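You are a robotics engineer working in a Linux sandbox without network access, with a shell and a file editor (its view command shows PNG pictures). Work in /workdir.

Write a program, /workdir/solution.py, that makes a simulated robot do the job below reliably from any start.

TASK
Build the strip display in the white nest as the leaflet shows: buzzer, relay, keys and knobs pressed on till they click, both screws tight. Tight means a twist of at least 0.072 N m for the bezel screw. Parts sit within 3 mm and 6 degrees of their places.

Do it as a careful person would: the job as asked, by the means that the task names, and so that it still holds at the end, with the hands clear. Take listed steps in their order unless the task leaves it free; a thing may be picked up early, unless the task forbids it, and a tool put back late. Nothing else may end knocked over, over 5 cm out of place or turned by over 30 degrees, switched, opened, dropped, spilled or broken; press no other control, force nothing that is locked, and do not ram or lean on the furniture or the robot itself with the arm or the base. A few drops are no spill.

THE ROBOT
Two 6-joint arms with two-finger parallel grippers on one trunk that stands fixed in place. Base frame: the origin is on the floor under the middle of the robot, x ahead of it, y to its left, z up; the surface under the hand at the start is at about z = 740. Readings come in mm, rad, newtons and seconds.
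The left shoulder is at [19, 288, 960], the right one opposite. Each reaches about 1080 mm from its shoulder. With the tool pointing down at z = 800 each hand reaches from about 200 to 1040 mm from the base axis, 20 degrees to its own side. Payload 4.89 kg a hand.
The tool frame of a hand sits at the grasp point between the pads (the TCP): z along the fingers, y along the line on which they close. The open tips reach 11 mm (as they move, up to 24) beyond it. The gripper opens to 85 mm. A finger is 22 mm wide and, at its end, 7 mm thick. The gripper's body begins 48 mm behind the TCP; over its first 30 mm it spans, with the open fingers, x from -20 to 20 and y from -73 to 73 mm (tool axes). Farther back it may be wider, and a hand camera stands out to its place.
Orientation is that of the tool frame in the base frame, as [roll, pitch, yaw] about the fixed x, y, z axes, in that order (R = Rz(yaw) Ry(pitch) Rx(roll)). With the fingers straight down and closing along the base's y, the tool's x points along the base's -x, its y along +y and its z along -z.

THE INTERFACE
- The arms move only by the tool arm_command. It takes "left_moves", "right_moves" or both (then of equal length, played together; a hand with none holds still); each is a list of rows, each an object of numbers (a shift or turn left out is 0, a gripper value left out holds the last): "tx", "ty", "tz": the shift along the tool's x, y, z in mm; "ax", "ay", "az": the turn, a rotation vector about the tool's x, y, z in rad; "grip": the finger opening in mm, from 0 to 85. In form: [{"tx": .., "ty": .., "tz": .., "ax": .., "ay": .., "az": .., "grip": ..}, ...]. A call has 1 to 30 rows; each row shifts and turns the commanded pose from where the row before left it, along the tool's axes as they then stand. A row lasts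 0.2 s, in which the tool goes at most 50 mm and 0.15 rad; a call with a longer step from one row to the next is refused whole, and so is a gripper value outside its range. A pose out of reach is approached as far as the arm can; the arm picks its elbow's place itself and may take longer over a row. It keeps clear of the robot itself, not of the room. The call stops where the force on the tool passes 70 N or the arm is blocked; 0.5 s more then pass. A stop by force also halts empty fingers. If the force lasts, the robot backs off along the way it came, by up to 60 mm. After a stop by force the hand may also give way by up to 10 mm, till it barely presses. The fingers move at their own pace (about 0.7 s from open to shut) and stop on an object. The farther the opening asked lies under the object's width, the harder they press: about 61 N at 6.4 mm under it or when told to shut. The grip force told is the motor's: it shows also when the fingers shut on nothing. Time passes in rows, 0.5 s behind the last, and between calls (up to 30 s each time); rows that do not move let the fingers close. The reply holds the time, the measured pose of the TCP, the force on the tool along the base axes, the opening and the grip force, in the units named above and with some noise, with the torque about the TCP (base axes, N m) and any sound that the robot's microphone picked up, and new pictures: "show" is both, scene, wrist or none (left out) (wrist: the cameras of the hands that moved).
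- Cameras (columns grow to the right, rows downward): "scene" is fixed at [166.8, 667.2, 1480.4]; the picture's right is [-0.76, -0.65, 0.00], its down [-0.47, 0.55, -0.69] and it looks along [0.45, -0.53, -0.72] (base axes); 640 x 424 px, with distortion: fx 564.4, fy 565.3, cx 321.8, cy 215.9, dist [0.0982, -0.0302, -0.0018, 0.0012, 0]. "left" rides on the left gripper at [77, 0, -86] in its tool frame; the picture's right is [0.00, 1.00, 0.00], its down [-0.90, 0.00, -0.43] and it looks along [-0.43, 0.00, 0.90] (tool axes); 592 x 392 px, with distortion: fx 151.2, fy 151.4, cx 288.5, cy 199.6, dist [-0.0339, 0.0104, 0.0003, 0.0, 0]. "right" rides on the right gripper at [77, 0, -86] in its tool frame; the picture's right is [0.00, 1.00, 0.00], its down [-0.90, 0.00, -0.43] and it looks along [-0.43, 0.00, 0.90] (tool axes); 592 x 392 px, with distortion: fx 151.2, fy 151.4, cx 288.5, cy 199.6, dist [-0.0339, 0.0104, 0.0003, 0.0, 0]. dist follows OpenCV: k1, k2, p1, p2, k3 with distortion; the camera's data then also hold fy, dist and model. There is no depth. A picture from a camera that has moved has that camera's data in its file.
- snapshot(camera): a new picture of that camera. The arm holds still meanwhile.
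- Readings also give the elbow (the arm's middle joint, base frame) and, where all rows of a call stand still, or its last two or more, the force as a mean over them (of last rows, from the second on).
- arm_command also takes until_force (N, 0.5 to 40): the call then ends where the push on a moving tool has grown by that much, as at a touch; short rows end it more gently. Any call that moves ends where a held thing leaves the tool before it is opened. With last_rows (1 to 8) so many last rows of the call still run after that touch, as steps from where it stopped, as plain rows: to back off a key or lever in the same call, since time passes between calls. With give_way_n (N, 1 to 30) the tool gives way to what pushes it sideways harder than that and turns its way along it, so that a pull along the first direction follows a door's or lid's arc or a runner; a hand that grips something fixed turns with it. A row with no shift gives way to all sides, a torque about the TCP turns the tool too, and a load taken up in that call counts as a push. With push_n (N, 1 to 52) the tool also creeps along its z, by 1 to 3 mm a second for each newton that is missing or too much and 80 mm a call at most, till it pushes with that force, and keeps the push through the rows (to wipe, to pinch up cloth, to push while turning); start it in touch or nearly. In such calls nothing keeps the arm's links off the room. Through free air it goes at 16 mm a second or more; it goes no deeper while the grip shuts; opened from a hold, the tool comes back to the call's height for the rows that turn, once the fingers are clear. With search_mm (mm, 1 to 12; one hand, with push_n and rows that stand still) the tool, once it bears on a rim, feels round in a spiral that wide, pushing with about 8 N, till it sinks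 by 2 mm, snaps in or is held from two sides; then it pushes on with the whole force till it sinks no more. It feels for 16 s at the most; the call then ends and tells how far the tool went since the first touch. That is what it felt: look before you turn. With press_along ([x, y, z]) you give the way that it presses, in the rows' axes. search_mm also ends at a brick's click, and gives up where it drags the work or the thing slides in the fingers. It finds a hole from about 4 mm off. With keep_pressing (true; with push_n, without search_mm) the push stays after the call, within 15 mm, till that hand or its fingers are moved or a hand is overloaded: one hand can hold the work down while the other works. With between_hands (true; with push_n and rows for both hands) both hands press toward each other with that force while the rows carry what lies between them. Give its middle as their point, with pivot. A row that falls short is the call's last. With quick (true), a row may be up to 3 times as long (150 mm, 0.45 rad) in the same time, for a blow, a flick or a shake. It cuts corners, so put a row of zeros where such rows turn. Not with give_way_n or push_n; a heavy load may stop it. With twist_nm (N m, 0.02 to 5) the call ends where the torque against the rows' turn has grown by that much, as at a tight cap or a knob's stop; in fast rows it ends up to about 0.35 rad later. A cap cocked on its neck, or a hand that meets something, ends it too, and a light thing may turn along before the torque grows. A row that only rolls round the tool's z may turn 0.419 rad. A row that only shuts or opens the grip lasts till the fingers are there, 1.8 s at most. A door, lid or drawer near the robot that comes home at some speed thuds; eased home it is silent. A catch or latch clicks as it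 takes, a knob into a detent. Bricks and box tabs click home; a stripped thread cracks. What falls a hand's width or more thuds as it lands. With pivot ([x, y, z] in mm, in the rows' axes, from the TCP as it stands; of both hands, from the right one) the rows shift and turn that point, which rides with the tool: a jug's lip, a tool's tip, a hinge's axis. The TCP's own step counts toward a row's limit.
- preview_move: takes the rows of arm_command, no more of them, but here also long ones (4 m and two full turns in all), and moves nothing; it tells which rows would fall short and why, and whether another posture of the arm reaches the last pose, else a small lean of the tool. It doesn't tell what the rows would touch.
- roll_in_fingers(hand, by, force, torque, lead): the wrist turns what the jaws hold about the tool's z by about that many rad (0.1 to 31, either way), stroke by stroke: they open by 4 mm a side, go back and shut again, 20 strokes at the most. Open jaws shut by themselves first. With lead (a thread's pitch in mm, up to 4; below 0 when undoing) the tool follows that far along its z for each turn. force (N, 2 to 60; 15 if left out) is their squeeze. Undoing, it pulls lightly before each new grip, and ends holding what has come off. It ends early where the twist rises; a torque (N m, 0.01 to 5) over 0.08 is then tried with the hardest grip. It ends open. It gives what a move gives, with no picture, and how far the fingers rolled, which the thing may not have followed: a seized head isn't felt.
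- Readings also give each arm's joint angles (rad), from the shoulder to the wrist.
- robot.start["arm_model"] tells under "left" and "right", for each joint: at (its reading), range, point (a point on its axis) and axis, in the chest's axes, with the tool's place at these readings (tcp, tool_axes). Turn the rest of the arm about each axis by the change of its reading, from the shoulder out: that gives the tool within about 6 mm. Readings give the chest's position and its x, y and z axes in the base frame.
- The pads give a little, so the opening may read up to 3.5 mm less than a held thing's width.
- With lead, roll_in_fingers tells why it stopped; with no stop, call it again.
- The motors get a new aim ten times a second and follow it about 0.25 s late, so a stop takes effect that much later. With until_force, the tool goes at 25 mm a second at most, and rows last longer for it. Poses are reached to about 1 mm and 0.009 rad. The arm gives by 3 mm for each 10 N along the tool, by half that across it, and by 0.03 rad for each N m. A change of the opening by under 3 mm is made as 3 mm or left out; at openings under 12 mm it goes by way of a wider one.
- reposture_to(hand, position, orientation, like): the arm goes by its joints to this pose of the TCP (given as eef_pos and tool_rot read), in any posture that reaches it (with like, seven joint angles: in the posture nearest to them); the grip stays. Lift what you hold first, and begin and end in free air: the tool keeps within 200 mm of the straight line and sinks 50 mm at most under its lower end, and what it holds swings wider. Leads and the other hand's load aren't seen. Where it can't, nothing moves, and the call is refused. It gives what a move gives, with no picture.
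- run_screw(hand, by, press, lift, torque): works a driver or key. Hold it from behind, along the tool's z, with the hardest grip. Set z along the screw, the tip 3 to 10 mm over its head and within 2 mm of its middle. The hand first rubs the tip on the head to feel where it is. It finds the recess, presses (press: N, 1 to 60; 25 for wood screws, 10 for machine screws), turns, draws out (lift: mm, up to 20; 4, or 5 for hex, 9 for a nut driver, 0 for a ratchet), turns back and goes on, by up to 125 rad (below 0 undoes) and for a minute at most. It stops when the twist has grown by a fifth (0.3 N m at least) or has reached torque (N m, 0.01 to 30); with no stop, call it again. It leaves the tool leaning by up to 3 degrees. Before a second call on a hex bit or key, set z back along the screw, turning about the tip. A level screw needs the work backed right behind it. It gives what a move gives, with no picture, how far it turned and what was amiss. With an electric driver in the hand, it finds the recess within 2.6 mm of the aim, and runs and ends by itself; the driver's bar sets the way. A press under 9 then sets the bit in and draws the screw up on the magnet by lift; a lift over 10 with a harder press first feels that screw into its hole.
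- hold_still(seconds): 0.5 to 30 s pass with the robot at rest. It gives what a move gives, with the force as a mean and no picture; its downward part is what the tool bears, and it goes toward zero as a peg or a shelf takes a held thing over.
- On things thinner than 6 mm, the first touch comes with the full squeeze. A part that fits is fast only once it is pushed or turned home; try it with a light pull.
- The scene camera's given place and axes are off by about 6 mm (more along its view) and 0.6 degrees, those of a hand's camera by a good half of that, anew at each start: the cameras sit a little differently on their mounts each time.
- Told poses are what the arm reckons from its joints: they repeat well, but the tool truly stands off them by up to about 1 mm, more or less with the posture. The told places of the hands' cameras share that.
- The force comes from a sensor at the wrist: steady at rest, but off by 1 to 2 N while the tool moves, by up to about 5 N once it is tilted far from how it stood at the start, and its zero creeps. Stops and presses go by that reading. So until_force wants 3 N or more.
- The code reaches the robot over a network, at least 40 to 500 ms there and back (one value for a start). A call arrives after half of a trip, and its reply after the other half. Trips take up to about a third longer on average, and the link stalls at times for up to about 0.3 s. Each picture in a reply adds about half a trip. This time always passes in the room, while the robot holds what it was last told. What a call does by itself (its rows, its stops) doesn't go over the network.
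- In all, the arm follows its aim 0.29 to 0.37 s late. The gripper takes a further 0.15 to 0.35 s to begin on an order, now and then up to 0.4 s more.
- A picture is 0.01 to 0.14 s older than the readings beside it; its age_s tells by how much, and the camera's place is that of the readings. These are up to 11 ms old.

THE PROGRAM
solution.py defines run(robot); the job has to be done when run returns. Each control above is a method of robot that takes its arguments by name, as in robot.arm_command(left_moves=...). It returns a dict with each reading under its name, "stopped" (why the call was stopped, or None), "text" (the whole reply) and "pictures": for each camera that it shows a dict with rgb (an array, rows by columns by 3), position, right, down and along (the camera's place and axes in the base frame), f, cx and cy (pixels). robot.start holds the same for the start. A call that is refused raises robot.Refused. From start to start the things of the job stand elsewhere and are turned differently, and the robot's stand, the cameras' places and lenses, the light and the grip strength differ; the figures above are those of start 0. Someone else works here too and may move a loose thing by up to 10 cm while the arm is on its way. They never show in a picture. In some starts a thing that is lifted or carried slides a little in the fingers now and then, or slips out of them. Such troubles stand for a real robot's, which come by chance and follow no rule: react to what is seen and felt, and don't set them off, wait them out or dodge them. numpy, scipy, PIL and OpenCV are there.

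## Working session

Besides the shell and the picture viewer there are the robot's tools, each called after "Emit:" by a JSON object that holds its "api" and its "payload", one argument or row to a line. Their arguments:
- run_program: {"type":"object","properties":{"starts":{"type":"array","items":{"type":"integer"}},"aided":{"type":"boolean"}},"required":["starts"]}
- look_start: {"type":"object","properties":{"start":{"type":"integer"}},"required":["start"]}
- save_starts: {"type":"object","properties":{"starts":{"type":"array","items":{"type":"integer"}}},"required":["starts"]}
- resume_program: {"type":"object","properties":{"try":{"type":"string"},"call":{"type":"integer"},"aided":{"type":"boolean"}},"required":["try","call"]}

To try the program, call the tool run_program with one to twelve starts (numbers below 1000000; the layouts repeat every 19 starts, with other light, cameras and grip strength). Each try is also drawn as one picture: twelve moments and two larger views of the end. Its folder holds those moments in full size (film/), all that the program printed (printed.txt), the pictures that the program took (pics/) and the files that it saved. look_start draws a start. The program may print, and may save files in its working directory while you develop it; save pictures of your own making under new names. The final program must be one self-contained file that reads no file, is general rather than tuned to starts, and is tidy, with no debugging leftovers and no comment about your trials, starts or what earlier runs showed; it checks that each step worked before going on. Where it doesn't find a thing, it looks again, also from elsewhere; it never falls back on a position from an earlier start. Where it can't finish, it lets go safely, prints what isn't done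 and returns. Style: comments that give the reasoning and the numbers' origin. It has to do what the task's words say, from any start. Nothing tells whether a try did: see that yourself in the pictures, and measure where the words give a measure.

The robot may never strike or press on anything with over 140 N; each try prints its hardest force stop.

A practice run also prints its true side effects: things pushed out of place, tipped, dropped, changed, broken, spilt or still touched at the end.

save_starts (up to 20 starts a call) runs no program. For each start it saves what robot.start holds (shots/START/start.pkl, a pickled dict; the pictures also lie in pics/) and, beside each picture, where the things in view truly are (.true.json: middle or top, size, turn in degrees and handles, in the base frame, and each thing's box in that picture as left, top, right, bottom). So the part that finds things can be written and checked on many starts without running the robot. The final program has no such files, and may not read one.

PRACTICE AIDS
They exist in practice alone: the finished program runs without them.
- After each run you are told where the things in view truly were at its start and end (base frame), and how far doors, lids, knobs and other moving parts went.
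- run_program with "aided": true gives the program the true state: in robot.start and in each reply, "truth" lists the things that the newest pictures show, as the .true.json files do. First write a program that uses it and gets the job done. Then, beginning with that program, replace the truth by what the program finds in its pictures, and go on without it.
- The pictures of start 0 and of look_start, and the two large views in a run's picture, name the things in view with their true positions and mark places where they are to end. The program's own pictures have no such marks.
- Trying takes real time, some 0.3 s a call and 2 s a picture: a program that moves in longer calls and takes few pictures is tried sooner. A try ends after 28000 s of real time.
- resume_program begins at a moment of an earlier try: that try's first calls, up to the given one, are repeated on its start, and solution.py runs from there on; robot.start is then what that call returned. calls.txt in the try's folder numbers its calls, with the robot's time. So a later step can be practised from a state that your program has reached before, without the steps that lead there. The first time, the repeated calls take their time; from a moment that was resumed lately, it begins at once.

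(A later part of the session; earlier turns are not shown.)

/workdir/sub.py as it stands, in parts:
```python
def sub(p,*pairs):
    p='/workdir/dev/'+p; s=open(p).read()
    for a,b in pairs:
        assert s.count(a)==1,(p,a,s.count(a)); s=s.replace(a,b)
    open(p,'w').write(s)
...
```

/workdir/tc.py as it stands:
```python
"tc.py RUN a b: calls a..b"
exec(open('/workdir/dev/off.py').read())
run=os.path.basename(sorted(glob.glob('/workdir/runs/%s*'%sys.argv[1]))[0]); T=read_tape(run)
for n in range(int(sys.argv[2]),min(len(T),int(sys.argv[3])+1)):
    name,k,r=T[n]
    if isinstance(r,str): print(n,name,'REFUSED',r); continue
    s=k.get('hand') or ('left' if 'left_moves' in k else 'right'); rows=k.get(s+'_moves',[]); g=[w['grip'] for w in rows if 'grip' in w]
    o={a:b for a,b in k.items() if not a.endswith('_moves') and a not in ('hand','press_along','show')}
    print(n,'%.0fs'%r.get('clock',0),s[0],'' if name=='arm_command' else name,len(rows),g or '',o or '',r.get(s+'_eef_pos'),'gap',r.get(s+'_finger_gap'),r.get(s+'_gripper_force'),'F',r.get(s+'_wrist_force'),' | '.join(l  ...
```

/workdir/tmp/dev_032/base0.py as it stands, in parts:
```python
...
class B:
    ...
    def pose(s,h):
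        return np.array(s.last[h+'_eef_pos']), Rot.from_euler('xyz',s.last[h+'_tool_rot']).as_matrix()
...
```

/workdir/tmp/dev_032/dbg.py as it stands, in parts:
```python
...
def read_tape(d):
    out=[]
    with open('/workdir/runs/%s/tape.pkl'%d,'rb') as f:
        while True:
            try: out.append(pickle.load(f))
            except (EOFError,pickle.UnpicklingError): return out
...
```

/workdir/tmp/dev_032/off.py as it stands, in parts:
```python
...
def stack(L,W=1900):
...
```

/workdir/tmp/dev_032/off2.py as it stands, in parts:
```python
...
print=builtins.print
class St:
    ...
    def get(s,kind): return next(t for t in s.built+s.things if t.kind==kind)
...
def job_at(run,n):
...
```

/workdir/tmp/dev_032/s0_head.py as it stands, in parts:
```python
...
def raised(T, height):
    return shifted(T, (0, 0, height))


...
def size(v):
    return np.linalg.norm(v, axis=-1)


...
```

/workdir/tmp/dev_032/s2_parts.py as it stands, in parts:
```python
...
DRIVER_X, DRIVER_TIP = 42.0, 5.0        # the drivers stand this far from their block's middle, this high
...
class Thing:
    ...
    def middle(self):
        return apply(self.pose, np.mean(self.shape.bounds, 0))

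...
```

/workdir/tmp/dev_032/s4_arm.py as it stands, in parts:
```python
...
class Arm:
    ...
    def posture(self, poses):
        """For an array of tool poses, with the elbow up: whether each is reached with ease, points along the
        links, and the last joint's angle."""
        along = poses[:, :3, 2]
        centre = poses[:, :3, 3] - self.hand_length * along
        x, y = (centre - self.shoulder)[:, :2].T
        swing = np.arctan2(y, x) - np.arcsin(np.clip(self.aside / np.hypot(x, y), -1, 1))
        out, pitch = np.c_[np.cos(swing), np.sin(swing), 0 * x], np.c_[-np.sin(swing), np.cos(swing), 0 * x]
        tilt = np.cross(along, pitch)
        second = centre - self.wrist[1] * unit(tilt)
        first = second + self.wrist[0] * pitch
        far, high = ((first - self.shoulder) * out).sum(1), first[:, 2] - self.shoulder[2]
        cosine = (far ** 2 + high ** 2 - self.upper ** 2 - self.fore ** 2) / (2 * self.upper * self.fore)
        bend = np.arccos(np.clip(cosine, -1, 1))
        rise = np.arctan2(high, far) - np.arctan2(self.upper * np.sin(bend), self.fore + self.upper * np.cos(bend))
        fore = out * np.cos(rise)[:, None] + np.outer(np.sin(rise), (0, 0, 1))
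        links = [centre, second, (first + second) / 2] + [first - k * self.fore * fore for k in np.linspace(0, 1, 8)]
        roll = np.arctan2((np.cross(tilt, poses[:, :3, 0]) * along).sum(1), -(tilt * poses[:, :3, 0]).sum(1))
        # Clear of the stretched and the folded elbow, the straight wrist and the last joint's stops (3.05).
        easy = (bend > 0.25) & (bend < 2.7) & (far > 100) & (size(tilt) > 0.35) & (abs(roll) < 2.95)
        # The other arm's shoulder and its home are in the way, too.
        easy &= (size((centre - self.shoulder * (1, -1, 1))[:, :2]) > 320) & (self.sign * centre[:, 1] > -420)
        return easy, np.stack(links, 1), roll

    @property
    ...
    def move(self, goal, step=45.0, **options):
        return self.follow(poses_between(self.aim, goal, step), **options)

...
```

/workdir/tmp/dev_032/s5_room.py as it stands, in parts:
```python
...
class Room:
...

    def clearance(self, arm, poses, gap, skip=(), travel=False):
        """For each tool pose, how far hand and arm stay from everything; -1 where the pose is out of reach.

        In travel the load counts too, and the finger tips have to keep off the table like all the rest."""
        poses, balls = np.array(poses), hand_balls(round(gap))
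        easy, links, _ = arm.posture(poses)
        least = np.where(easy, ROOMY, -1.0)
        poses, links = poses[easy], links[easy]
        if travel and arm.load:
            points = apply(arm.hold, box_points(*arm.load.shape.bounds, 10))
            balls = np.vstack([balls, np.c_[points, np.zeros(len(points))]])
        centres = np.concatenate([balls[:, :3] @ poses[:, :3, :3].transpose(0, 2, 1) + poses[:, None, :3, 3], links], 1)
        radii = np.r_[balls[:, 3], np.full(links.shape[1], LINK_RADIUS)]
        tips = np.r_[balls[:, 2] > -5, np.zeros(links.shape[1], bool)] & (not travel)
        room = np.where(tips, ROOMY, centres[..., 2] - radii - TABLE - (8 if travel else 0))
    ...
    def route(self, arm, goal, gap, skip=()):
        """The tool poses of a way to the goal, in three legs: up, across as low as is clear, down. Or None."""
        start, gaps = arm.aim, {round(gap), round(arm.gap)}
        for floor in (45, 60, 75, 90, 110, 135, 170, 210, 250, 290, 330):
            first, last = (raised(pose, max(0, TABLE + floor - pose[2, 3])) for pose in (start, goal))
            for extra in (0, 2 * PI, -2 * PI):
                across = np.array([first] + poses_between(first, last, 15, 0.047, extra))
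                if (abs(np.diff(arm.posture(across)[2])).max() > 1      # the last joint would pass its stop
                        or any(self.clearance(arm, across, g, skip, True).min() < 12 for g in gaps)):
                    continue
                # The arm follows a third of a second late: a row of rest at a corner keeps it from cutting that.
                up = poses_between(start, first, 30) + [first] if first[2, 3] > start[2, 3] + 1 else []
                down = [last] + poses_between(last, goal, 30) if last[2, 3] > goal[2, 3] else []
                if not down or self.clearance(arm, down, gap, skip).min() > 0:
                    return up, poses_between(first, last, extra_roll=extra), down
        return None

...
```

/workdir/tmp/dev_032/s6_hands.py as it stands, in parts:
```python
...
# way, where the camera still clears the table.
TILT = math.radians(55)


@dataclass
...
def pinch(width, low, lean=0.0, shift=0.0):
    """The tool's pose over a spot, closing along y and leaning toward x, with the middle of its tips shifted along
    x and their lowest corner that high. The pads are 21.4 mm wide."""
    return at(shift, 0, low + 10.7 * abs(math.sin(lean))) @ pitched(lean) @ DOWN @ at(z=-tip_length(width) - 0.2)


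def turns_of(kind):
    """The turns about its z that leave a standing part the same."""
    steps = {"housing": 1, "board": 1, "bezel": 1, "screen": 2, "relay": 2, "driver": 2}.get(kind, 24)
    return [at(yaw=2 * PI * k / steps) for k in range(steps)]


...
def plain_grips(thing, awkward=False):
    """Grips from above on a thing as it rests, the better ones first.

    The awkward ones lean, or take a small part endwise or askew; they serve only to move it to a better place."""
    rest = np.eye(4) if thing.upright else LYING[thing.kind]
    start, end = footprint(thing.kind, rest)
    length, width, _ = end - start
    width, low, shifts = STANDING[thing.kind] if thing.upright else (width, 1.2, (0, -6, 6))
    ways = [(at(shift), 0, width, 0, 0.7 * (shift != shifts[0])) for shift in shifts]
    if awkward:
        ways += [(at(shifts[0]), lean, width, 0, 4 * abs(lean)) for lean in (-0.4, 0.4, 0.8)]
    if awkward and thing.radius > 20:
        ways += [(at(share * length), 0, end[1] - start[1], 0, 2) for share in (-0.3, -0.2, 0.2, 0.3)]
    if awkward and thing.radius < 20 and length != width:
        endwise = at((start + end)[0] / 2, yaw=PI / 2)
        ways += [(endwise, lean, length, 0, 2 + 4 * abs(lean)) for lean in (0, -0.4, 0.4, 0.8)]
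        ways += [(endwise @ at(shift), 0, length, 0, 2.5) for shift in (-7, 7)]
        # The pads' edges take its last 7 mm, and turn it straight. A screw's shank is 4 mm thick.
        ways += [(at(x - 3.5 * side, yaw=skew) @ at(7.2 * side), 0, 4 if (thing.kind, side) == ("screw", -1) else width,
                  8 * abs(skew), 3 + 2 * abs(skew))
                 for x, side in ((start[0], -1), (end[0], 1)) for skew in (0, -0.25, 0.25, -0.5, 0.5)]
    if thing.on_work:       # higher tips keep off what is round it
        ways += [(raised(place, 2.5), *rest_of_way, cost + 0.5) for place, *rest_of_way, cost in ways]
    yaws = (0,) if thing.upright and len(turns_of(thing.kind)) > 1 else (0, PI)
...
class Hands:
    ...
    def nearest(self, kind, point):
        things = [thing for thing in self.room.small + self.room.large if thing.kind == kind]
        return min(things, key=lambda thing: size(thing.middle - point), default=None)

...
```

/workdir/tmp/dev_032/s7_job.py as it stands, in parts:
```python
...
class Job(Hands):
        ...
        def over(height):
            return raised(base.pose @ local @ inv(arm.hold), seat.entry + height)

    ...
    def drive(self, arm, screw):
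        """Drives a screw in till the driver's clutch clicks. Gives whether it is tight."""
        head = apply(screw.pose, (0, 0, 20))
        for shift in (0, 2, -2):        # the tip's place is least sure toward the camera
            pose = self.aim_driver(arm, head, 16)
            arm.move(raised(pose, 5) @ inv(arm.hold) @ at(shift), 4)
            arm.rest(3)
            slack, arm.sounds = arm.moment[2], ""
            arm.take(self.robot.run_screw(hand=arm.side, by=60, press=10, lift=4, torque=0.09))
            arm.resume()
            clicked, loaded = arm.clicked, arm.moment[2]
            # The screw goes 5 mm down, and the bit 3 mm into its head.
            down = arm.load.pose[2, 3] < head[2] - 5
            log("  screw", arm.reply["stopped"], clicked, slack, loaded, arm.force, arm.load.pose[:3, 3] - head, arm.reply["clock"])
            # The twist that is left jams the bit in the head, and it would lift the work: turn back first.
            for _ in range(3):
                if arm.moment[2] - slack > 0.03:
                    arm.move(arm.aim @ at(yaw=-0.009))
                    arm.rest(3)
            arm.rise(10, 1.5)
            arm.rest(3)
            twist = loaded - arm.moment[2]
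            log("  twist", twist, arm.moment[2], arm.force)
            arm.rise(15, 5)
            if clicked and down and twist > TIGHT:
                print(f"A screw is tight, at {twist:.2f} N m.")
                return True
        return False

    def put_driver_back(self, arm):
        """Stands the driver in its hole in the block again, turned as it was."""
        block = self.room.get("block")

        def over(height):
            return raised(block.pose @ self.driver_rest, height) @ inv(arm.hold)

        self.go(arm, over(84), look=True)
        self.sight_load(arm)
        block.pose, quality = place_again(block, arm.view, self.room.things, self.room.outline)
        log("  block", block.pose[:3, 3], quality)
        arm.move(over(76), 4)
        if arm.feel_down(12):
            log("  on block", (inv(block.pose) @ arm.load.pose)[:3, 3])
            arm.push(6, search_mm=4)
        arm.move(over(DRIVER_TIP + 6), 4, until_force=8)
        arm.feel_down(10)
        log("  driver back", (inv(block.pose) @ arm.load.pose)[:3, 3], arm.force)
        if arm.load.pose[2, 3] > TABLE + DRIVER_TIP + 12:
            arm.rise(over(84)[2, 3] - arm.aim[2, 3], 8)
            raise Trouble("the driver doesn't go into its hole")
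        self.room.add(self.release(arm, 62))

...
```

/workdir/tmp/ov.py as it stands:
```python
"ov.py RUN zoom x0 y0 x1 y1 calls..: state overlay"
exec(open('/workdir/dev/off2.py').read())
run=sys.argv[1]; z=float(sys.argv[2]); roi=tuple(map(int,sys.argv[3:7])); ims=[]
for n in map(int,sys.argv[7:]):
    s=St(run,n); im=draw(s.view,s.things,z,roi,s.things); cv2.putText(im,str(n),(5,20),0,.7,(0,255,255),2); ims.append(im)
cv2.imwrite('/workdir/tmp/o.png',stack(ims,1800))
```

```bash
cd /workdir && cat > tmp/a1.py <<'E'
exec(open('/workdir/dev/off2.py').read())
J,s=job_at('032_start13',263)
R=J.room
print([(t.kind,t.middle.round()) for t in R.things])
th=J.nearest('spacer',np.array([244,382,745]))
print(R.outline)
for a in J.arms:
  for g in plain_grips(th,True)[::4]:
    starts=[th.pose@t for t in turns_of('spacer')]
    tools=np.array(starts)@g.hold
    print(a.side,round(g.cost,1),g.gap,a.posture(tools)[0].sum(),R.clearance(a,tools,g.gap,[th]).max().round(1), R.clearance(a,np.array([raised(t,45) for t in tools]),g.gap,[th]).max().round(1))
E
python3 tmp/a1.py
```

```text
[('block', array([ 554., -302.,  838.])), ('driver', array([ 548., -261.,  855.])), ('leaflet', array([844., -73., 872.])), ('bezel', array([304., 313., 752.])), ('holder', array([ 299., -260.,  746.])), ('screen', array([ 310., -359.,  744.])), ('spacer', array([243., 382., 746.])), ('screw', array([ 757., -345.,  743.])), ('screw', array([763., 232., 743.])), ('screw', array([737., 209., 743.])), ('screw', array([ 731., -328.,  743.])), ('screw', array([ 687., -298.,  743.])), ('screw', array([ 708., -313.,  743.])), ('screw', array([714., 187., 743.])), ('buzzer', array([ 241., -274.,  745.])), ('screw', array([287., -40., 743.])), ('knob', array([549., -34., 748.])), ('knob', array([507.,  33.,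 748.])), ('nest', array([435.,   0., 748.])), ('housing', array([434.,   6., 767.])), ('board', array([434.,   0., 778.])), ('buzzer', array([434.,  52., 768.])), ('relay', array([434.,  28., 768.])), ('red key', array([446., -50., 777.])), ('blue key', array([422., -50., 777.])), ('white key', array([434., -67., 777.])), ('spacer', array([419.,  70., 768.])), ('spacer', array([449.,  70., 768.])), ('spacer', array([419., -32., 768.]))]
[[   0.      1.    650.94]
 [  -0.71    0.71  309.71]
 [  -1.      0.   -200.  ]
 [  -0.71   -0.71  311.13]
 [   0.     -1.    652.  ]
 [   0.04   -1.    677.81]
 [   0.71   -0.71 1083.99]
 [   1.     -0.    903.52]
 [   0.99    0.14  982.31]
 [   0.71    0.71 1084.7 ]]
left 0.0 22 0 -1.0 -1.0
left 0.7 22 0 -1.0 -1.0
left 2.7 17 0 -1.0 -1.0
left 3.2 22 10 0.0 30.0
right 0.0 22 0 -1.0 -1.0
right 0.7 22 0 -1.0 -1.0
right 2.7 17 0 -1.0 -1.0
right 3.2 22 5 0.0 30.0
```

```bash
cd /workdir && python3 tc.py 032_start2 160 171 260
```

```text
160 443s l  4   [516.2, -27.6, 793.4] gap 85.2 0.0 F [0.5, 0.0, -0.6] 
161 448s l  19   [588.6, -3.2, 798.1] gap 85.2 0.0 F [-0.7, -1.5, -0.9] 
162 454s l  24   [644.6, -22.9, 825.1] gap 85.2 0.0 F [0.8, -0.2, -0.7] 
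163 457s l  11 [22.0]  [555.9, 2.9, 784.4] gap 22.0 0.0 F [-1.5, -0.8, -1.2] 
164 459s l  1   [555.2, 3.8, 782.4] gap 22.0 0.0 F [-1.0, -1.2, -0.6] 
165 461s l  6  {'until_force': 6} [555.3, 4.0, 767.5] gap 22.0 0.1 F [-1.2, -1.2, -0.6] 
166 463s l  6  {'until_force': 5} [555.0, 4.3, 763.2] gap 22.0 0.2 F [-1.2, -1.1, 0.4] stopped in row 6 (left hand): the force on the tool changed by as much as was asked; the commanded pose now lies on the row's line, as far along as the tool got
167 464s l  1   [555.0, 3.0, 764.0] gap 22.0 0.1 F [-1.9, -1.1, -1.0] 
168 466s l  1 [4.0]  [554.9, 3.2, 763.8] gap 10.8 48.8 F [-1.8, -0.9, -0.6] 
169 467s l  2   [555.0, 3.1, 780.2] gap 10.8 48.2 F [-1.4, -1.5, -1.2] 
170 469s l  2   [554.7, 3.4, 799.4] gap 10.8 48.1 F [-0.9, -0.7, -1.2] 
171 471s l  2   [554.7, 3.3, 819.3] gap 10.8 48.3 F [-1.4, -0.7, -1.3] 
```

```bash
cd /workdir && cat > tmp/a1.py <<'E'
exec(open('/workdir/dev/off2.py').read())
J,s=job_at('032_start13',263)
R=J.room
th=J.nearest('spacer',np.array([244,382,745]))
a=J.arms[0]; print(a.upper,a.fore,a.wrist,a.hand_length,a.aside,a.shoulder)
for a in J.arms:
  for lean in (0,.2,.3,.4,.5,.6,.7,.8):
   for spare in (10,5):
    hold=pinch(12,4,lean,np.sign(lean)*(3-10.7*math.cos(lean))); row=[]
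    for sg in (1,-1):
      hold=pinch(12,4,sg*lean,np.sign(sg*lean)*(3-10.7*math.cos(lean)))
      starts=[th.pose@t for t in turns_of('spacer')]
      tools=np.array(starts)@hold
      c=R.clearance(a,tools,12+spare,[th]); row+=[a.posture(tools)[0].sum(),c.max().round(1),R.clearance(a,tools,12+spare,[th,R.get('bezel')]).max().round(1)]
    if spare==10: print(a.side,lean,spare,*row)
J,s=job_at('032_start2',169); R=J.room; a=J.arms[0]
print(a.pose, a.posture(a.aim[None])[::2])
E
python3 tmp/a1.py; python3 tc.py 032_start2 172 190 120 | tail -3
```

```text
424.9796123893828 391.96956514505047 (np.float64(127.01797849787462), np.float64(100.01095404379768)) 242.07500711814387 -134.00369981214396 [ 59.8 420.  960. ]
left 0 10 0 -1.0 -1.0 0 -1.0 -1.0
left 0.2 10 0 -1.0 -1.0 0 -1.0 -1.0
left 0.3 10 0 -1.0 -1.0 0 -1.0 -1.0
left 0.4 10 0 -1.0 -1.0 0 -1.0 -1.0
left 0.5 10 5 10.4 28.1 3 10.4 28.1
left 0.6 10 8 6.7 29.2 5 6.7 29.2
left 0.7 10 9 3.2 28.2 5 3.2 18.8
left 0.8 10 10 0.0 25.0 5 0.0 5.3
right 0 10 0 -1.0 -1.0 0 -1.0 -1.0
right 0.2 10 0 -1.0 -1.0 0 -1.0 -1.0
right 0.3 10 0 -1.0 -1.0 0 -1.0 -1.0
right 0.4 10 0 -1.0 -1.0 0 -1.0 -1.0
right 0.5 10 0 -1.0 -1.0 0 -1.0 -1.0
right 0.6 10 4 6.7 29.2 4 6.7 29.2
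right 0.7 10 5 3.2 28.2 5 3.2 18.8
right 0.8 10 5 0.0 25.0 5 0.0 5.3
[[  0.55  -0.27   0.79 554.65]
 [ -0.15  -0.96  -0.22   3.04]
 [  0.82  -0.    -0.57 779.5 ]
 [  0.     0.     0.     1.  ]] (array([False]), array([-2.96]))
186 498s l  2   [556.2, 2.7, 1119.0] gap 10.8 47.9 F [-1.1, -1.2, -1.1] 
187 500s l  2   [556.3, 2.6, 1139.5] gap 10.8 48.5 F [-0.9, -1.3, -1.0] 
188 501s l  2   [556.3, 2.8, 1159.4] gap 10.8 48.7 F [-1.1, -1.4, -0.7] 
```

```bash
cd /workdir && python3 tc.py 032_start6 353 365 200; ./lg 032_start1 320 356 150;  for r in 1 6 13 2; do grep -E " top |bore" runs/032_start$r/log.txt | awk '{printf "%s ", $0}' | sed -e 's/#[0-9]* *//g' -e 's/\(\.[0-9][0-9]\)[0-9]*/\1/g'; echo; done
```

```text
353 989s r  11   [644.3, -377.2, 1024.3] gap 42.0 51.7 F [-1.0, -0.2, -3.7] 
354 990s r  3   [642.4, -376.4, 1016.2] gap 42.0 52.5 F [-1.0, -0.1, -2.5] 
355 993s r  10  {'until_force': 6.0} [642.7, -376.6, 1003.9] gap 42.0 52.0 F [-0.8, 0.2, -3.3] 
356 995s r  14  {'until_force': 8} [642.8, -375.8, 994.2] gap 42.0 52.3 F [-1.2, 1.1, -2.8] stopped in row 5 (right hand): the force on the tool changed by as much as was asked; the commanded pose now lies on the row's line, as far along as the tool got
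357 997s r  9  {'until_force': 6.0} [643.2, -376.9, 984.7] gap 42.0 52.5 F [-0.3, 1.5, -1.9] 
358 999s r  5   [642.6, -377.0, 1023.0] gap 42.0 52.7 F [-1.1, -0.5, -3.5] 
359 1000s r  2   [642.6, -376.8, 1043.4] gap 42.0 51.9 F [-0.5, 0.0, -3.7] 
360 1002s r  2   [642.7, -375.7, 1023.4] gap 42.0 52.2 F [-1.3, 0.0, -2.7] 
361 1003s r  3   [643.0, -375.4, 1015.6] gap 42.0 52.3 F [-0.8, 0.1, -2.8] 
362 1006s r  10  {'until_force': 6.0} [642.9, -375.6, 1002.8] gap 42.0 52.1 F [-1.4, -0.2, -3.2] 
363 1010s r  14  {'until_force': 8} [643.8, -375.6, 950.5] gap 42.0 52.5 F [-0.7, 1.7, -2.6] 
364 1012s r  9  {'until_force': 6.0} [643.4, -375.7, 940.5] gap 42.0 52.2 F [0.2, 1.1, -2.0] 
365 1013s r  1 [62.0]  [642.4, -375.3, 940.6] gap 62.4 0.1 F [-1.1, -0.1, 0.1] 
#321 work [0.13 0.02 0.6 ] -3.1 0.99 453
#321 inspect screw [-0.43 -0.54 -0.71] [24.84 1.34 0.03] 0.84 68
#321 STEP tightening the screws 804.7
#323 driver [ 615.95 -134.93 745. ] 1.0
#323 plan driver ('right', 0.0, (2.1))
#323 plan driver ('right', 0.0, (2.0))
#324 take driver [0.07 0.23] 0.85
#327 gap 42.0 42 [0.9 0.3 0. ]
#329 load driver 0 [ 0.5 -0.26 0.77] [ 4.02 2.58 -6.43] 1.0 109
#332 screw the twist has grown True 0.01 0.1 [ 0.9 -0.5 -6.1] [-0.73 -0.3 -9.97] 857.0
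#336 twist 0.12000000000000001 -0.02 [-0.1 -0.4 -3.3]
#337 A screw is tight, at 0.12 N m.
#338 load driver 0 [ 0.02 -0.21 0.14] [-1.46 0.26 14.23] 0.99 109
#341 screw the twist has grown True 0.0 0.09 [-0.2 -0.5 -6.4] [-0.72 0.21 -9.79] 896.2
#345 twist 0.11 -0.02 [ 0. -0.3 -4.1]
#346 A screw is tight, at 0.11 N m.
#347 load driver 0 [ 0.13 -0.11 0.03] [-0.9 1.46 5.1 ] 1.0 109
#347 block [ 620.78 -177.68 740. ] 1.0
#351 driver back [-42.07 0.11 3.96] [ 0.7 -0.8 -2.6]
#352 STEP the knob at -92, 0 mm from the strip's middle 917.8
#353 find knob (([426.15, 54.94, 740. ]), ([ 0., -0., 1.])) 0.92
#353 top knob -0.12
#353 plan knob ('right', 0.0, (3.9))
#354 take knob [-0.45 0.05] 1.0
top buzzer -0.16 top relay 0.01 bore 0.01 98.17 True bore 0.17 232.78 True top red key 0.01 bore 0.52 127.60 True bore -0.0 97.15 True bore 0.5 97.35 True top blue key -0.03 bore 0.63 96.75 True bore -0.0 96.84 True bore 0.29 97.32 True top white key 0.0 top knob -0.12 top knob -0.05 
top buzzer -0.14 top relay 0.01 bore 0.7 126.91 True bore 0.38 126.37 True top red key 0.01 bore -0.05 72.30 True bore 0.09 71.93 True bore -0.04 71.98 True bore 0.38 71.53 True top blue key 0.01 bore 0.27 95.80 True bore 0.04 71.29 True bore 0.25 97.34 True bore -0.08 71.67 True top white key -0.02 top knob -0.06 top knob -0.1 
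top buzzer -0.21 top buzzer -0.28 top relay 0.02 top relay 0.0 bore 0.39 125.45 True bore 0.95 126.56 True top red key 0.01 bore 0.19 96.63 False bore 0.33 127.12 True bore -0.01 96.75 True bore 0.76 97.39 True top blue key -0.01 bore 0.01 170.95 True bore 0.44 95.76 True bore 0.03 97.38 True bore 0.31 97.04 True top white key -0.01 
top buzzer -0.18 top relay 0.03 bore 0.49 127.01 True bore 0.1 96.29 True bore 0.91 72.11 True top red key 0.01 bore 0.61 96.09 True bore 0.7 96.97 True top blue key -0.02 bore -0.04 97.28 True bore -0.05 171.53 False 
```

```bash
cd /workdir && cat > tmp/e1.py <<'E'
from sub import *
sub('s4_arm.py',
('''        """For an array of tool poses, with the elbow up: whether each is reached with ease, points along the
        links, and the last joint's angle."""''',
'''        """For an array of tool poses, with the elbow up: by how many mm each is within easy reach, points along
        the links, and the last joint's angle."""'''),
('''        # Clear of the stretched and the folded elbow, the straight wrist and the last joint's stops (3.05).
        easy = (bend > 0.25) & (bend < 2.7) & (far > 100) & (size(tilt) > 0.35) & (abs(roll) < 2.95)
        # The other arm's shoulder and its home are in the way, too.
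        easy &= (size((centre - self.shoulder * (1, -1, 1))[:, :2]) > 320) & (self.sign * centre[:, 1] > -420)
        return easy, np.stack(links, 1), roll
''','''        # Clear of the stretched and the folded elbow, the straight wrist and the last joint's stops (3.05), at
        # 200 mm to the rad. The other arm's shoulder and its home are in the way, too.
        spare = 200 * np.min([bend - 0.25, 2.7 - bend, size(tilt) - 0.35, 2.9 - abs(roll)], 0)
        spare = np.min([spare, far - 100, size((centre - self.shoulder * (1, -1, 1))[:, :2]) - 320,
                        self.sign * centre[:, 1] + 420], 0)
        return spare, np.stack(links, 1), roll
'''))
sub('s5_room.py',
('''    def clearance(self, arm, poses, gap, skip=(), travel=False):''','''    def clearance(self, arm, poses, gap, skip=(), travel=False, spare=0.0):'''),
('''        easy, links, _ = arm.posture(poses)
''','''        reach, links, _ = arm.posture(poses)
        easy = reach > spare
'''),
('''        start, gaps = arm.aim, {round(gap), round(arm.gap)}
''','''        start, gaps = arm.aim, {round(gap), round(arm.gap)}
        spare = min(arm.posture(start[None])[0][0], 0) - 6      # last corrections may have led past the easy reach
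'''),
('''self.clearance(arm, across, g, skip, True).min()''','''self.clearance(arm, across, g, skip, True, spare).min()'''),
('''self.clearance(arm, down, gap, skip).min() > 0''','''self.clearance(arm, down, gap, skip, False, spare).min() > 0'''))
sub('s6_hands.py',
('for lean in (-0.4, 0.4, 0.8)]','for lean in LEANS]'),
('for lean in (0, -0.4, 0.4, 0.8)]','for lean in (0, *LEANS)]'),
('''TILT = math.radians(55)
''','''TILT = math.radians(55)
LEANS = (-0.35, 0.35, -0.55, 0.55, 0.8)     # close to its shoulder, an arm reaches the table only with a leaning hand
'''))
sub('s7_job.py',
('''        arm.move(over(DRIVER_TIP + 6), 4, until_force=8)
''','''        for _ in range(3):      # the shaft rubs in its hole, and that may end a move early
            if not arm.move(over(DRIVER_TIP + 6), 4, until_force=8):
                break
'''),
('''            twist = loaded - arm.moment[2]
''','''            twist = loaded - (slack + arm.moment[2]) / 2        # the sensor's zero creeps
'''))
E
python3 tmp/e1.py && grep -n "posture(" dev/s*.py | grep -v "\[2\]" ; python3 tmp/plans.py 13 2 5 && R=025_start0:1 ./mk2.sh
```

```text
dev/s4_arm.py:59:    def posture(self, poses):
dev/s5_room.py:73:        reach, links, _ = arm.posture(poses)
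dev/s5_room.py:104:        spare = min(arm.posture(start[None])[0][0], 0) - 6      # last corrections may have led past the easy reach
13 buzzer:m relay:m red key:mm blue key:m10 white key:mm spacer:8 spacer:8 spacer:m screen:m bezel:m screw:m screw:m driver:ll
2 red key:mm blue key:m white key:m spacer:8 spacer:8 screw:mm screw:m driver:rr
5 red key:m white key:m spacer:8 spacer:8 screw:m screw:m9 driver:ll
```

Emit:
{"api": "resume_program", "payload": {
  "try": "025_start0",
  "call": 1
}}

```text
start 0: the program ran to its end; ended at 1170 s after 393 calls; force stops 0; side effects: none; picture: runs/033_start0/film.png
truly, at the start (base frame, mm): rear housing middle [690.0, 324.0, 755.0], turned -103.0 degrees; circuit board middle [594.0, 350.0, 757.0], turned 91.0 degrees; orange spacer middle [455.0, -40.0, 745.0], turned -80.0 degrees; orange spacer middle [429.0, -160.0, 745.0], turned 143.0 degrees; orange spacer middle [520.0, -121.0, 745.0], turned 100.0 degrees; orange spacer middle [447.0, 200.0, 745.0], turned 54.0 degrees; screen module middle [599.0, -215.0, 744.0], turned -151.0 degrees; front bezel middle [505.0, 305.0, 752.0], turned -90.0 degrees; round buzzer middle [718.0, 88.0, 745.0], turned -45.0 degrees; yellow relay middle [767.0, -131.0, 745.0], turned -20.0 degrees; red key cap middle [622.0, -288.0, 745.0], turned 157.0 degrees; blue key cap middle [422.0, 34.0, 745.0], turned 164.0 degrees; white key cap middle [550.0, -356.0, 745.0], turned -55.0 degrees; bezel screw middle [536.0, 59.0, 743.0], turned 120.0 degrees; bezel screw middle [403.0, -34.0, 743.0], turned -131.0 degrees; silver knob middle [472.0, 107.0, 747.0], turned -19.0 degrees
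truly, at the end (base frame, mm): rear housing middle [635.0, 6.0, 767.0], turned -90.0 degrees; screen module middle [635.0, 20.0, 778.0], turned -90.0 degrees; front bezel middle [634.0, 1.0, 773.0], turned -90.0 degrees; red key cap middle [646.0, -49.0, 777.0], turned 30.0 degrees; blue key cap middle [622.0, -49.0, 777.0], turned 79.0 degrees; white key cap middle [634.0, -66.0, 777.0], turned 179.0 degrees; silver knob middle [634.0, -91.0, 793.0], turned -50.0 degrees; silver knob middle [635.0, 93.0, 793.0], turned -131.0 degrees
#257 Again, since the bezel has left the fingers.
#291 Again, since the screw isn't where it was.
#298 Again, since the fingers didn't shut on the screw.
#302 Again, since the fingers met something beside the screw.
#308 Again, since the fingers didn't shut on the screw.
#311 Again, since the screw isn't where it was.
#350 A screw is tight, at 0.07 N m.
#359 A screw is tight, at 0.07 N m.
#393 The strip display is built.
```

```bash
cd /workdir; ./lg 033_start0 250 362 150
```

```text
#250 inspect screen [-0.17 -0.01 0.4 ] [ 1.68 -0.25 -0.59] 1.0 632
#250 STEP the bezel at 0, 0 mm from the strip's middle 726.0
#251 find bezel [-0.79 -0.48] 0.99
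#251 plan bezel ('right', 0.0, (2.8))
#252 take bezel [ 0.2 -0.31] 0.97
#255 gap 58.0 58 [0.4 0.2 0.6]
#257 Again, since the bezel has left the fingers.
#260 fallen 5 [519.72 235.41 752.01] [ 0. -0.01] 0.77 0.77 1572
#260 fallen 5 [519.72 235.44 751.98] [0. 0.01] 0.92 0.92 1572
#260 fallen 20 [519.72 235.41 752.01] [ 0. -0.01] 0.77 0.77 1572
#260 fallen 20 [519.72 235.44 751.98] [0. 0.01] 0.92 0.92 1572
#260 fallen 35 [517.67 231.82 758.88] [0.03 0.05] 0.61 0.61 1569
#261 find bezel [-0.37 -0.32] 0.99
#261 plan bezel ('right', 0.0, (2.6))
#262 take bezel [0.08 0.15] 0.95
#265 gap 58.0 58 [0.3 0. 0.7]
#267 work [-0.64 -0.16 0.51] 0.6 0.92 421
#267 load bezel 0 [0.08 0.1 0.65] [-2.1 3.39 -0.34] 0.9 399
#268 load bezel 0 [-0. -0.01 -0.17] [ 0.09 -1.68 -0.04] 0.92 399
#268 work [0. 0. 0.] 0.0 0.0 0
#271 at [-0.16 0.02 0.31] [-0.2 0. 4.8]
#274 inspect bezel [0.1 0.74 0.19] [-2.29 -0.11 2.84] 0.93 923
#274 STEP the screw at -112, 0 mm from the strip's middle 790.3
#275 find screw (([540.76, 67.31, 741.88]), ([-0.5 , -0.85, 0.16])) 0.85
#275 plan screw ('right', 0.0, (4.3))
#277 take screw [0. 0.] 0.77
#280 table -0.18811898995238607 True [-0.6 -0.3 5.8]
#282 gap 8.7 9.0 [-0.1 0.2 1.8]
#284 work [-0.69 -0.38 0.27] 0.9 0.95 164
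#286 at [-0.08 0.62 -1.13] [0.8 1. 1.2]
#289 work [-0.99 -0. 0.46] 0.7 0.99 472
#289 inspect screw [ 0.93 -0.38 -0.63] [14.12 8.48 0.37] 0.83 86
#289 STEP the screw at 112, 0 mm from the strip's middle 832.6
#290 find screw (([413.21, -33.95, 741.88]), ([-0.99, 0.01, 0.16])) 0.72
#290 plan screw None
#290 plan screw ('right', 0.0, (2.1))
#291 take screw [-17.39 0.18] 0.82
#291 Again, since the screw isn't where it was.
#293 find screw (([787.27, -24.24, 741.88]), ([-0.55, -0.82, 0.16])) 0.42
#293 plan screw None
#293 plan screw ('right', 4.0, (6.9))
#294 take screw [0. 0.] 0.41
#297 gap 2.8 9.0 [0.8 0.7 0.6]
#298 Again, since the fingers didn't shut on the screw.
#299 find screw (([785.37, -37.08, 741.88]), ([0.09, 0.98, 0.16])) 0.48
#299 plan screw None
#299 plan screw ('right', 2.5, (12.0))
#300 take screw [0. 0.] 0.58
#302 Again, since the fingers met something beside the screw.
#303 find screw (([785.69, -37.65, 741.88]), ([0.12, 0.98, 0.16])) 0.61
#303 plan screw None
#303 plan screw ('right', 2.5, (15.5))
#304 take screw [0. 0.] 0.66
#307 gap 14.3 21.161676997264834 [0.8 0.6 0.6]
#308 Again, since the fingers didn't shut on the screw.
#309 find screw None 0.0
#310 find screw (([412.93, -34.36, 741.88]), ([-0.99, 0.06, 0.16])) 0.77
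#310 plan screw None
#310 plan screw ('right', 0.0, (2.3))
#311 take screw [-17.28 0.02] 0.75
#311 Again, since the screw isn't where it was.
#312 find screw (([393.42, -33.77, 741.88]), ([ 0.99, -0.02, 0.16])) 0.71
#312 plan screw ('right', 0.0, (4.1))
#312 plan screw ('right', 0.0, (2.0))
#313 take screw [0. 0.] 0.83
#316 gap 8.7 9.0 [0.4 0.7 0.5]
#319 down screw [ 0.66 0.19 -0.34] [0.9 0.9 1.4]
#321 find screw (([442.54, 19.81, 741.88]), ([0.99, 0.04, 0.16])) 0.66
#321 plan screw ('right', 0.0, (4.1))
#322 take screw [0. 0.] 0.65
#325 table -0.08811898995236334 True [ 0.7 -0.3 1.1]
#327 gap 8.7 9.0 [ 0.9 -0.3 0.4]
#329 work [-0.74 -1.39 0.23] -0.1 0.9 155
#331 at [-0.33 -0.36 5.36] [0.6 0.6 1.7]
#332 push 10 False [-0.1 0.3 2. ] 808.8 it sank and bears again, or is held from two sides; the com
#332 searched [ 0.07 -0.69 -3.34]
#335 work [-0.14 -0.67 0.51] 2.0 0.96 454
#335 inspect screw [ 0.03 -0.56 -0.76] [32.81 -0.64 -0.04] 0.78 86
#335 STEP tightening the screws 979.7
#336 driver [ 720.59 -307.07 745. ] 0.9253731343283582
#336 plan driver ('right', 0.0, (2.2))
#336 plan driver ('right', 0.0, (2.1))
#337 take driver [1.53 0.2 ] 0.88
#340 gap 41.9 42 [0.5 0.6 0.5]
#342 load driver 0 [-0.51 -0.11 1.54] [3.52 0.75 4.73] 0.95 109
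#345 screw the twist has grown True 0.03 0.09 [ 1.4 0.4 -4.6] [ -0.02 -0.09 -10.24] 1030.7
#349 twist 0.075 0.0 [ 0.5 0.8 -3.1]
#350 A screw is tight, at 0.07 N m.
#351 load driver 0 [-0.13 -0.11 0.69] [-1.24 1.13 4.19] 0.94 109
#354 screw the twist has grown True 0.02 0.08 [ 0.2 0.7 -4.9] [ -1.33 0.57 -10.93] 1070.4
#358 twist 0.075 -0.01 [ 0.6 0.7 -3.2]
#359 A screw is tight, at 0.07 N m.
#360 load driver 0 [-0.04 0.25 0.26] [ 2.4 1.47 -20.63] 0.95 109
#360 block [ 727.6 -349.37 740. ] 1.0
```

View /workdir/runs/033_start0/film.png

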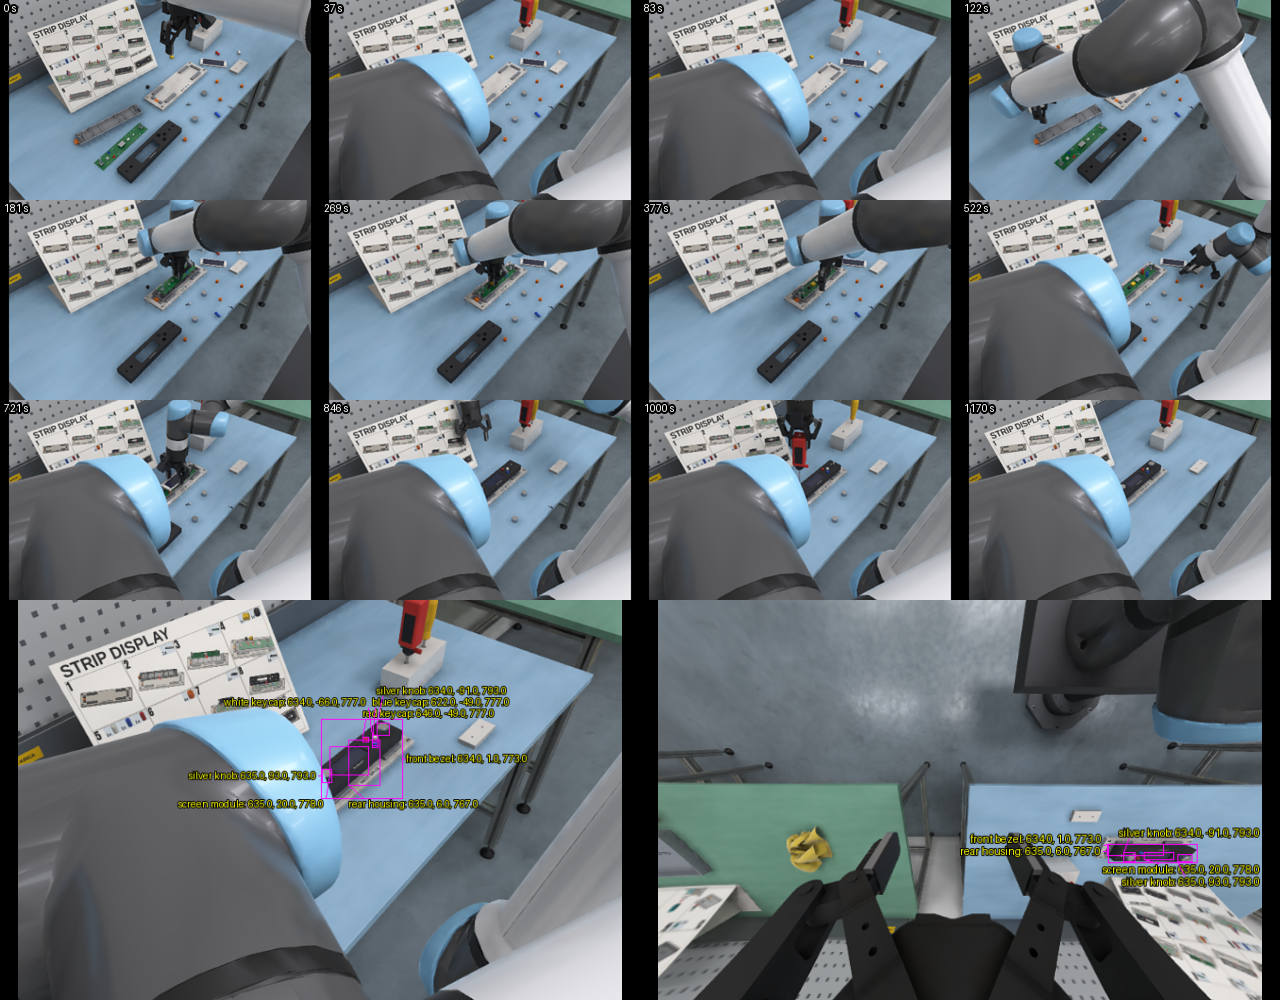

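```bash
cd /workdir && cat > tmp/a2.py <<'E'
exec(open('/workdir/dev/off2.py').read())
for run in ('033_start0','032_start1','032_start6'):
    T=read_tape(run)
    for n,e in enumerate(T):
        if e[0]=='run_screw':
            if n==345 and run.startswith('033'): print(e[2]['text'])
            side=e[1]['hand']
            print(run,n,[ (T[k][2][side+'_moment'][2],T[k][2][side+'_wrist_force'][2]) for k in range(n-4,n+7)])
E
python3 tmp/a2.py; rm -f tmp/o.png; python3 tmp/ov.py 033_start0 3 200 100 400 260 290 291 293 299
```

```text
clock: 1030.7
left_eef_pos: [329.3, 700.1, 1097.9]
left_tool_rot: [3.142, -0.002, -3.136]
left_wrist_force: [0.4, 0.1, 0.3]
left_moment: [-0.02, 0.04, -0.02]
left_finger_gap: 85.2
left_gripper_force: 0.0
left_joint angles: [-1.157, -0.302, 0.0, 1.937, 1.635, 1.571, -1.152]
left_elbow: [15.9, 301.1, 1366.0]
right_eef_pos: [634.5, 111.9, 980.1]
right_tool_rot: [3.136, 0.002, -1.023]
right_wrist_force: [1.4, 0.4, -4.6]
right_moment: [-0.1, 0.1, 0.09]
right_finger_gap: 41.9
right_gripper_force: 59.4
right_joint angles: [0.574, 0.731, 0.0, 0.976, 1.703, 1.569, -1.545]
right_elbow: [295.0, -259.9, 1275.9]
chest position: [0.2, -0.1, 959.8]
chest axes: [[1.0, 0.0, -0.0001], [0.0, 1.0, 0.0], [0.0001, 0.0, 1.0]]
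heard: click
turned: 0.0
stopped: the twist has grown
033_start0 345 [(0.01, -2.9), (0.01, -2.6), (0.03, -2.6), (0.03, -2.6), (0.09, -4.6), (0.0, -2.5), (0.01, -2.5), (-0.02, -3.0), (0.0, -3.1), (-0.01, -3.2), (0.0, -2.5)]
033_start0 354 [(-0.01, -3.2), (0.0, -2.5), (0.01, -2.7), (0.02, -2.8), (0.08, -4.9), (0.0, -2.5), (-0.01, -2.6), (0.0, -2.9), (-0.01, -3.2), (0.0, -2.8), (0.03, -1.8)]
032_start1 332 [(-0.02, -3.6), (0.0, -3.5), (0.01, -3.7), (0.01, -3.6), (0.1, -6.1), (-0.02, -4.0), (-0.01, -4.2), (-0.02, -3.5), (-0.02, -3.3), (-0.02, -3.3), (0.0, -3.5)]
032_start1 341 [(-0.02, -3.3), (0.0, -3.5), (0.0, -3.3), (0.0, -3.7), (0.09, -6.4), (-0.02, -4.6), (-0.02, -4.2), (-0.01, -4.0), (-0.02, -4.1), (-0.03, -3.8), (0.01, -3.5)]
032_start6 338 [(-0.03, -3.6), (-0.02, -3.1), (-0.01, -3.0), (-0.01, -3.0), (0.07, -5.6), (-0.02, -3.6), (-0.03, -3.6), (-0.03, -3.6), (-0.04, -3.7), (-0.03, -3.7), (-0.04, -3.7)]
032_start6 347 [(-0.03, -3.7), (-0.04, -3.7), (-0.03, -3.2), (-0.02, -3.4), (0.1, -5.6), (0.0, -2.9), (-0.02, -3.3), (-0.03, -3.4), (-0.03, -3.4), (-0.02, -3.4), (-0.02, -3.7)]
```

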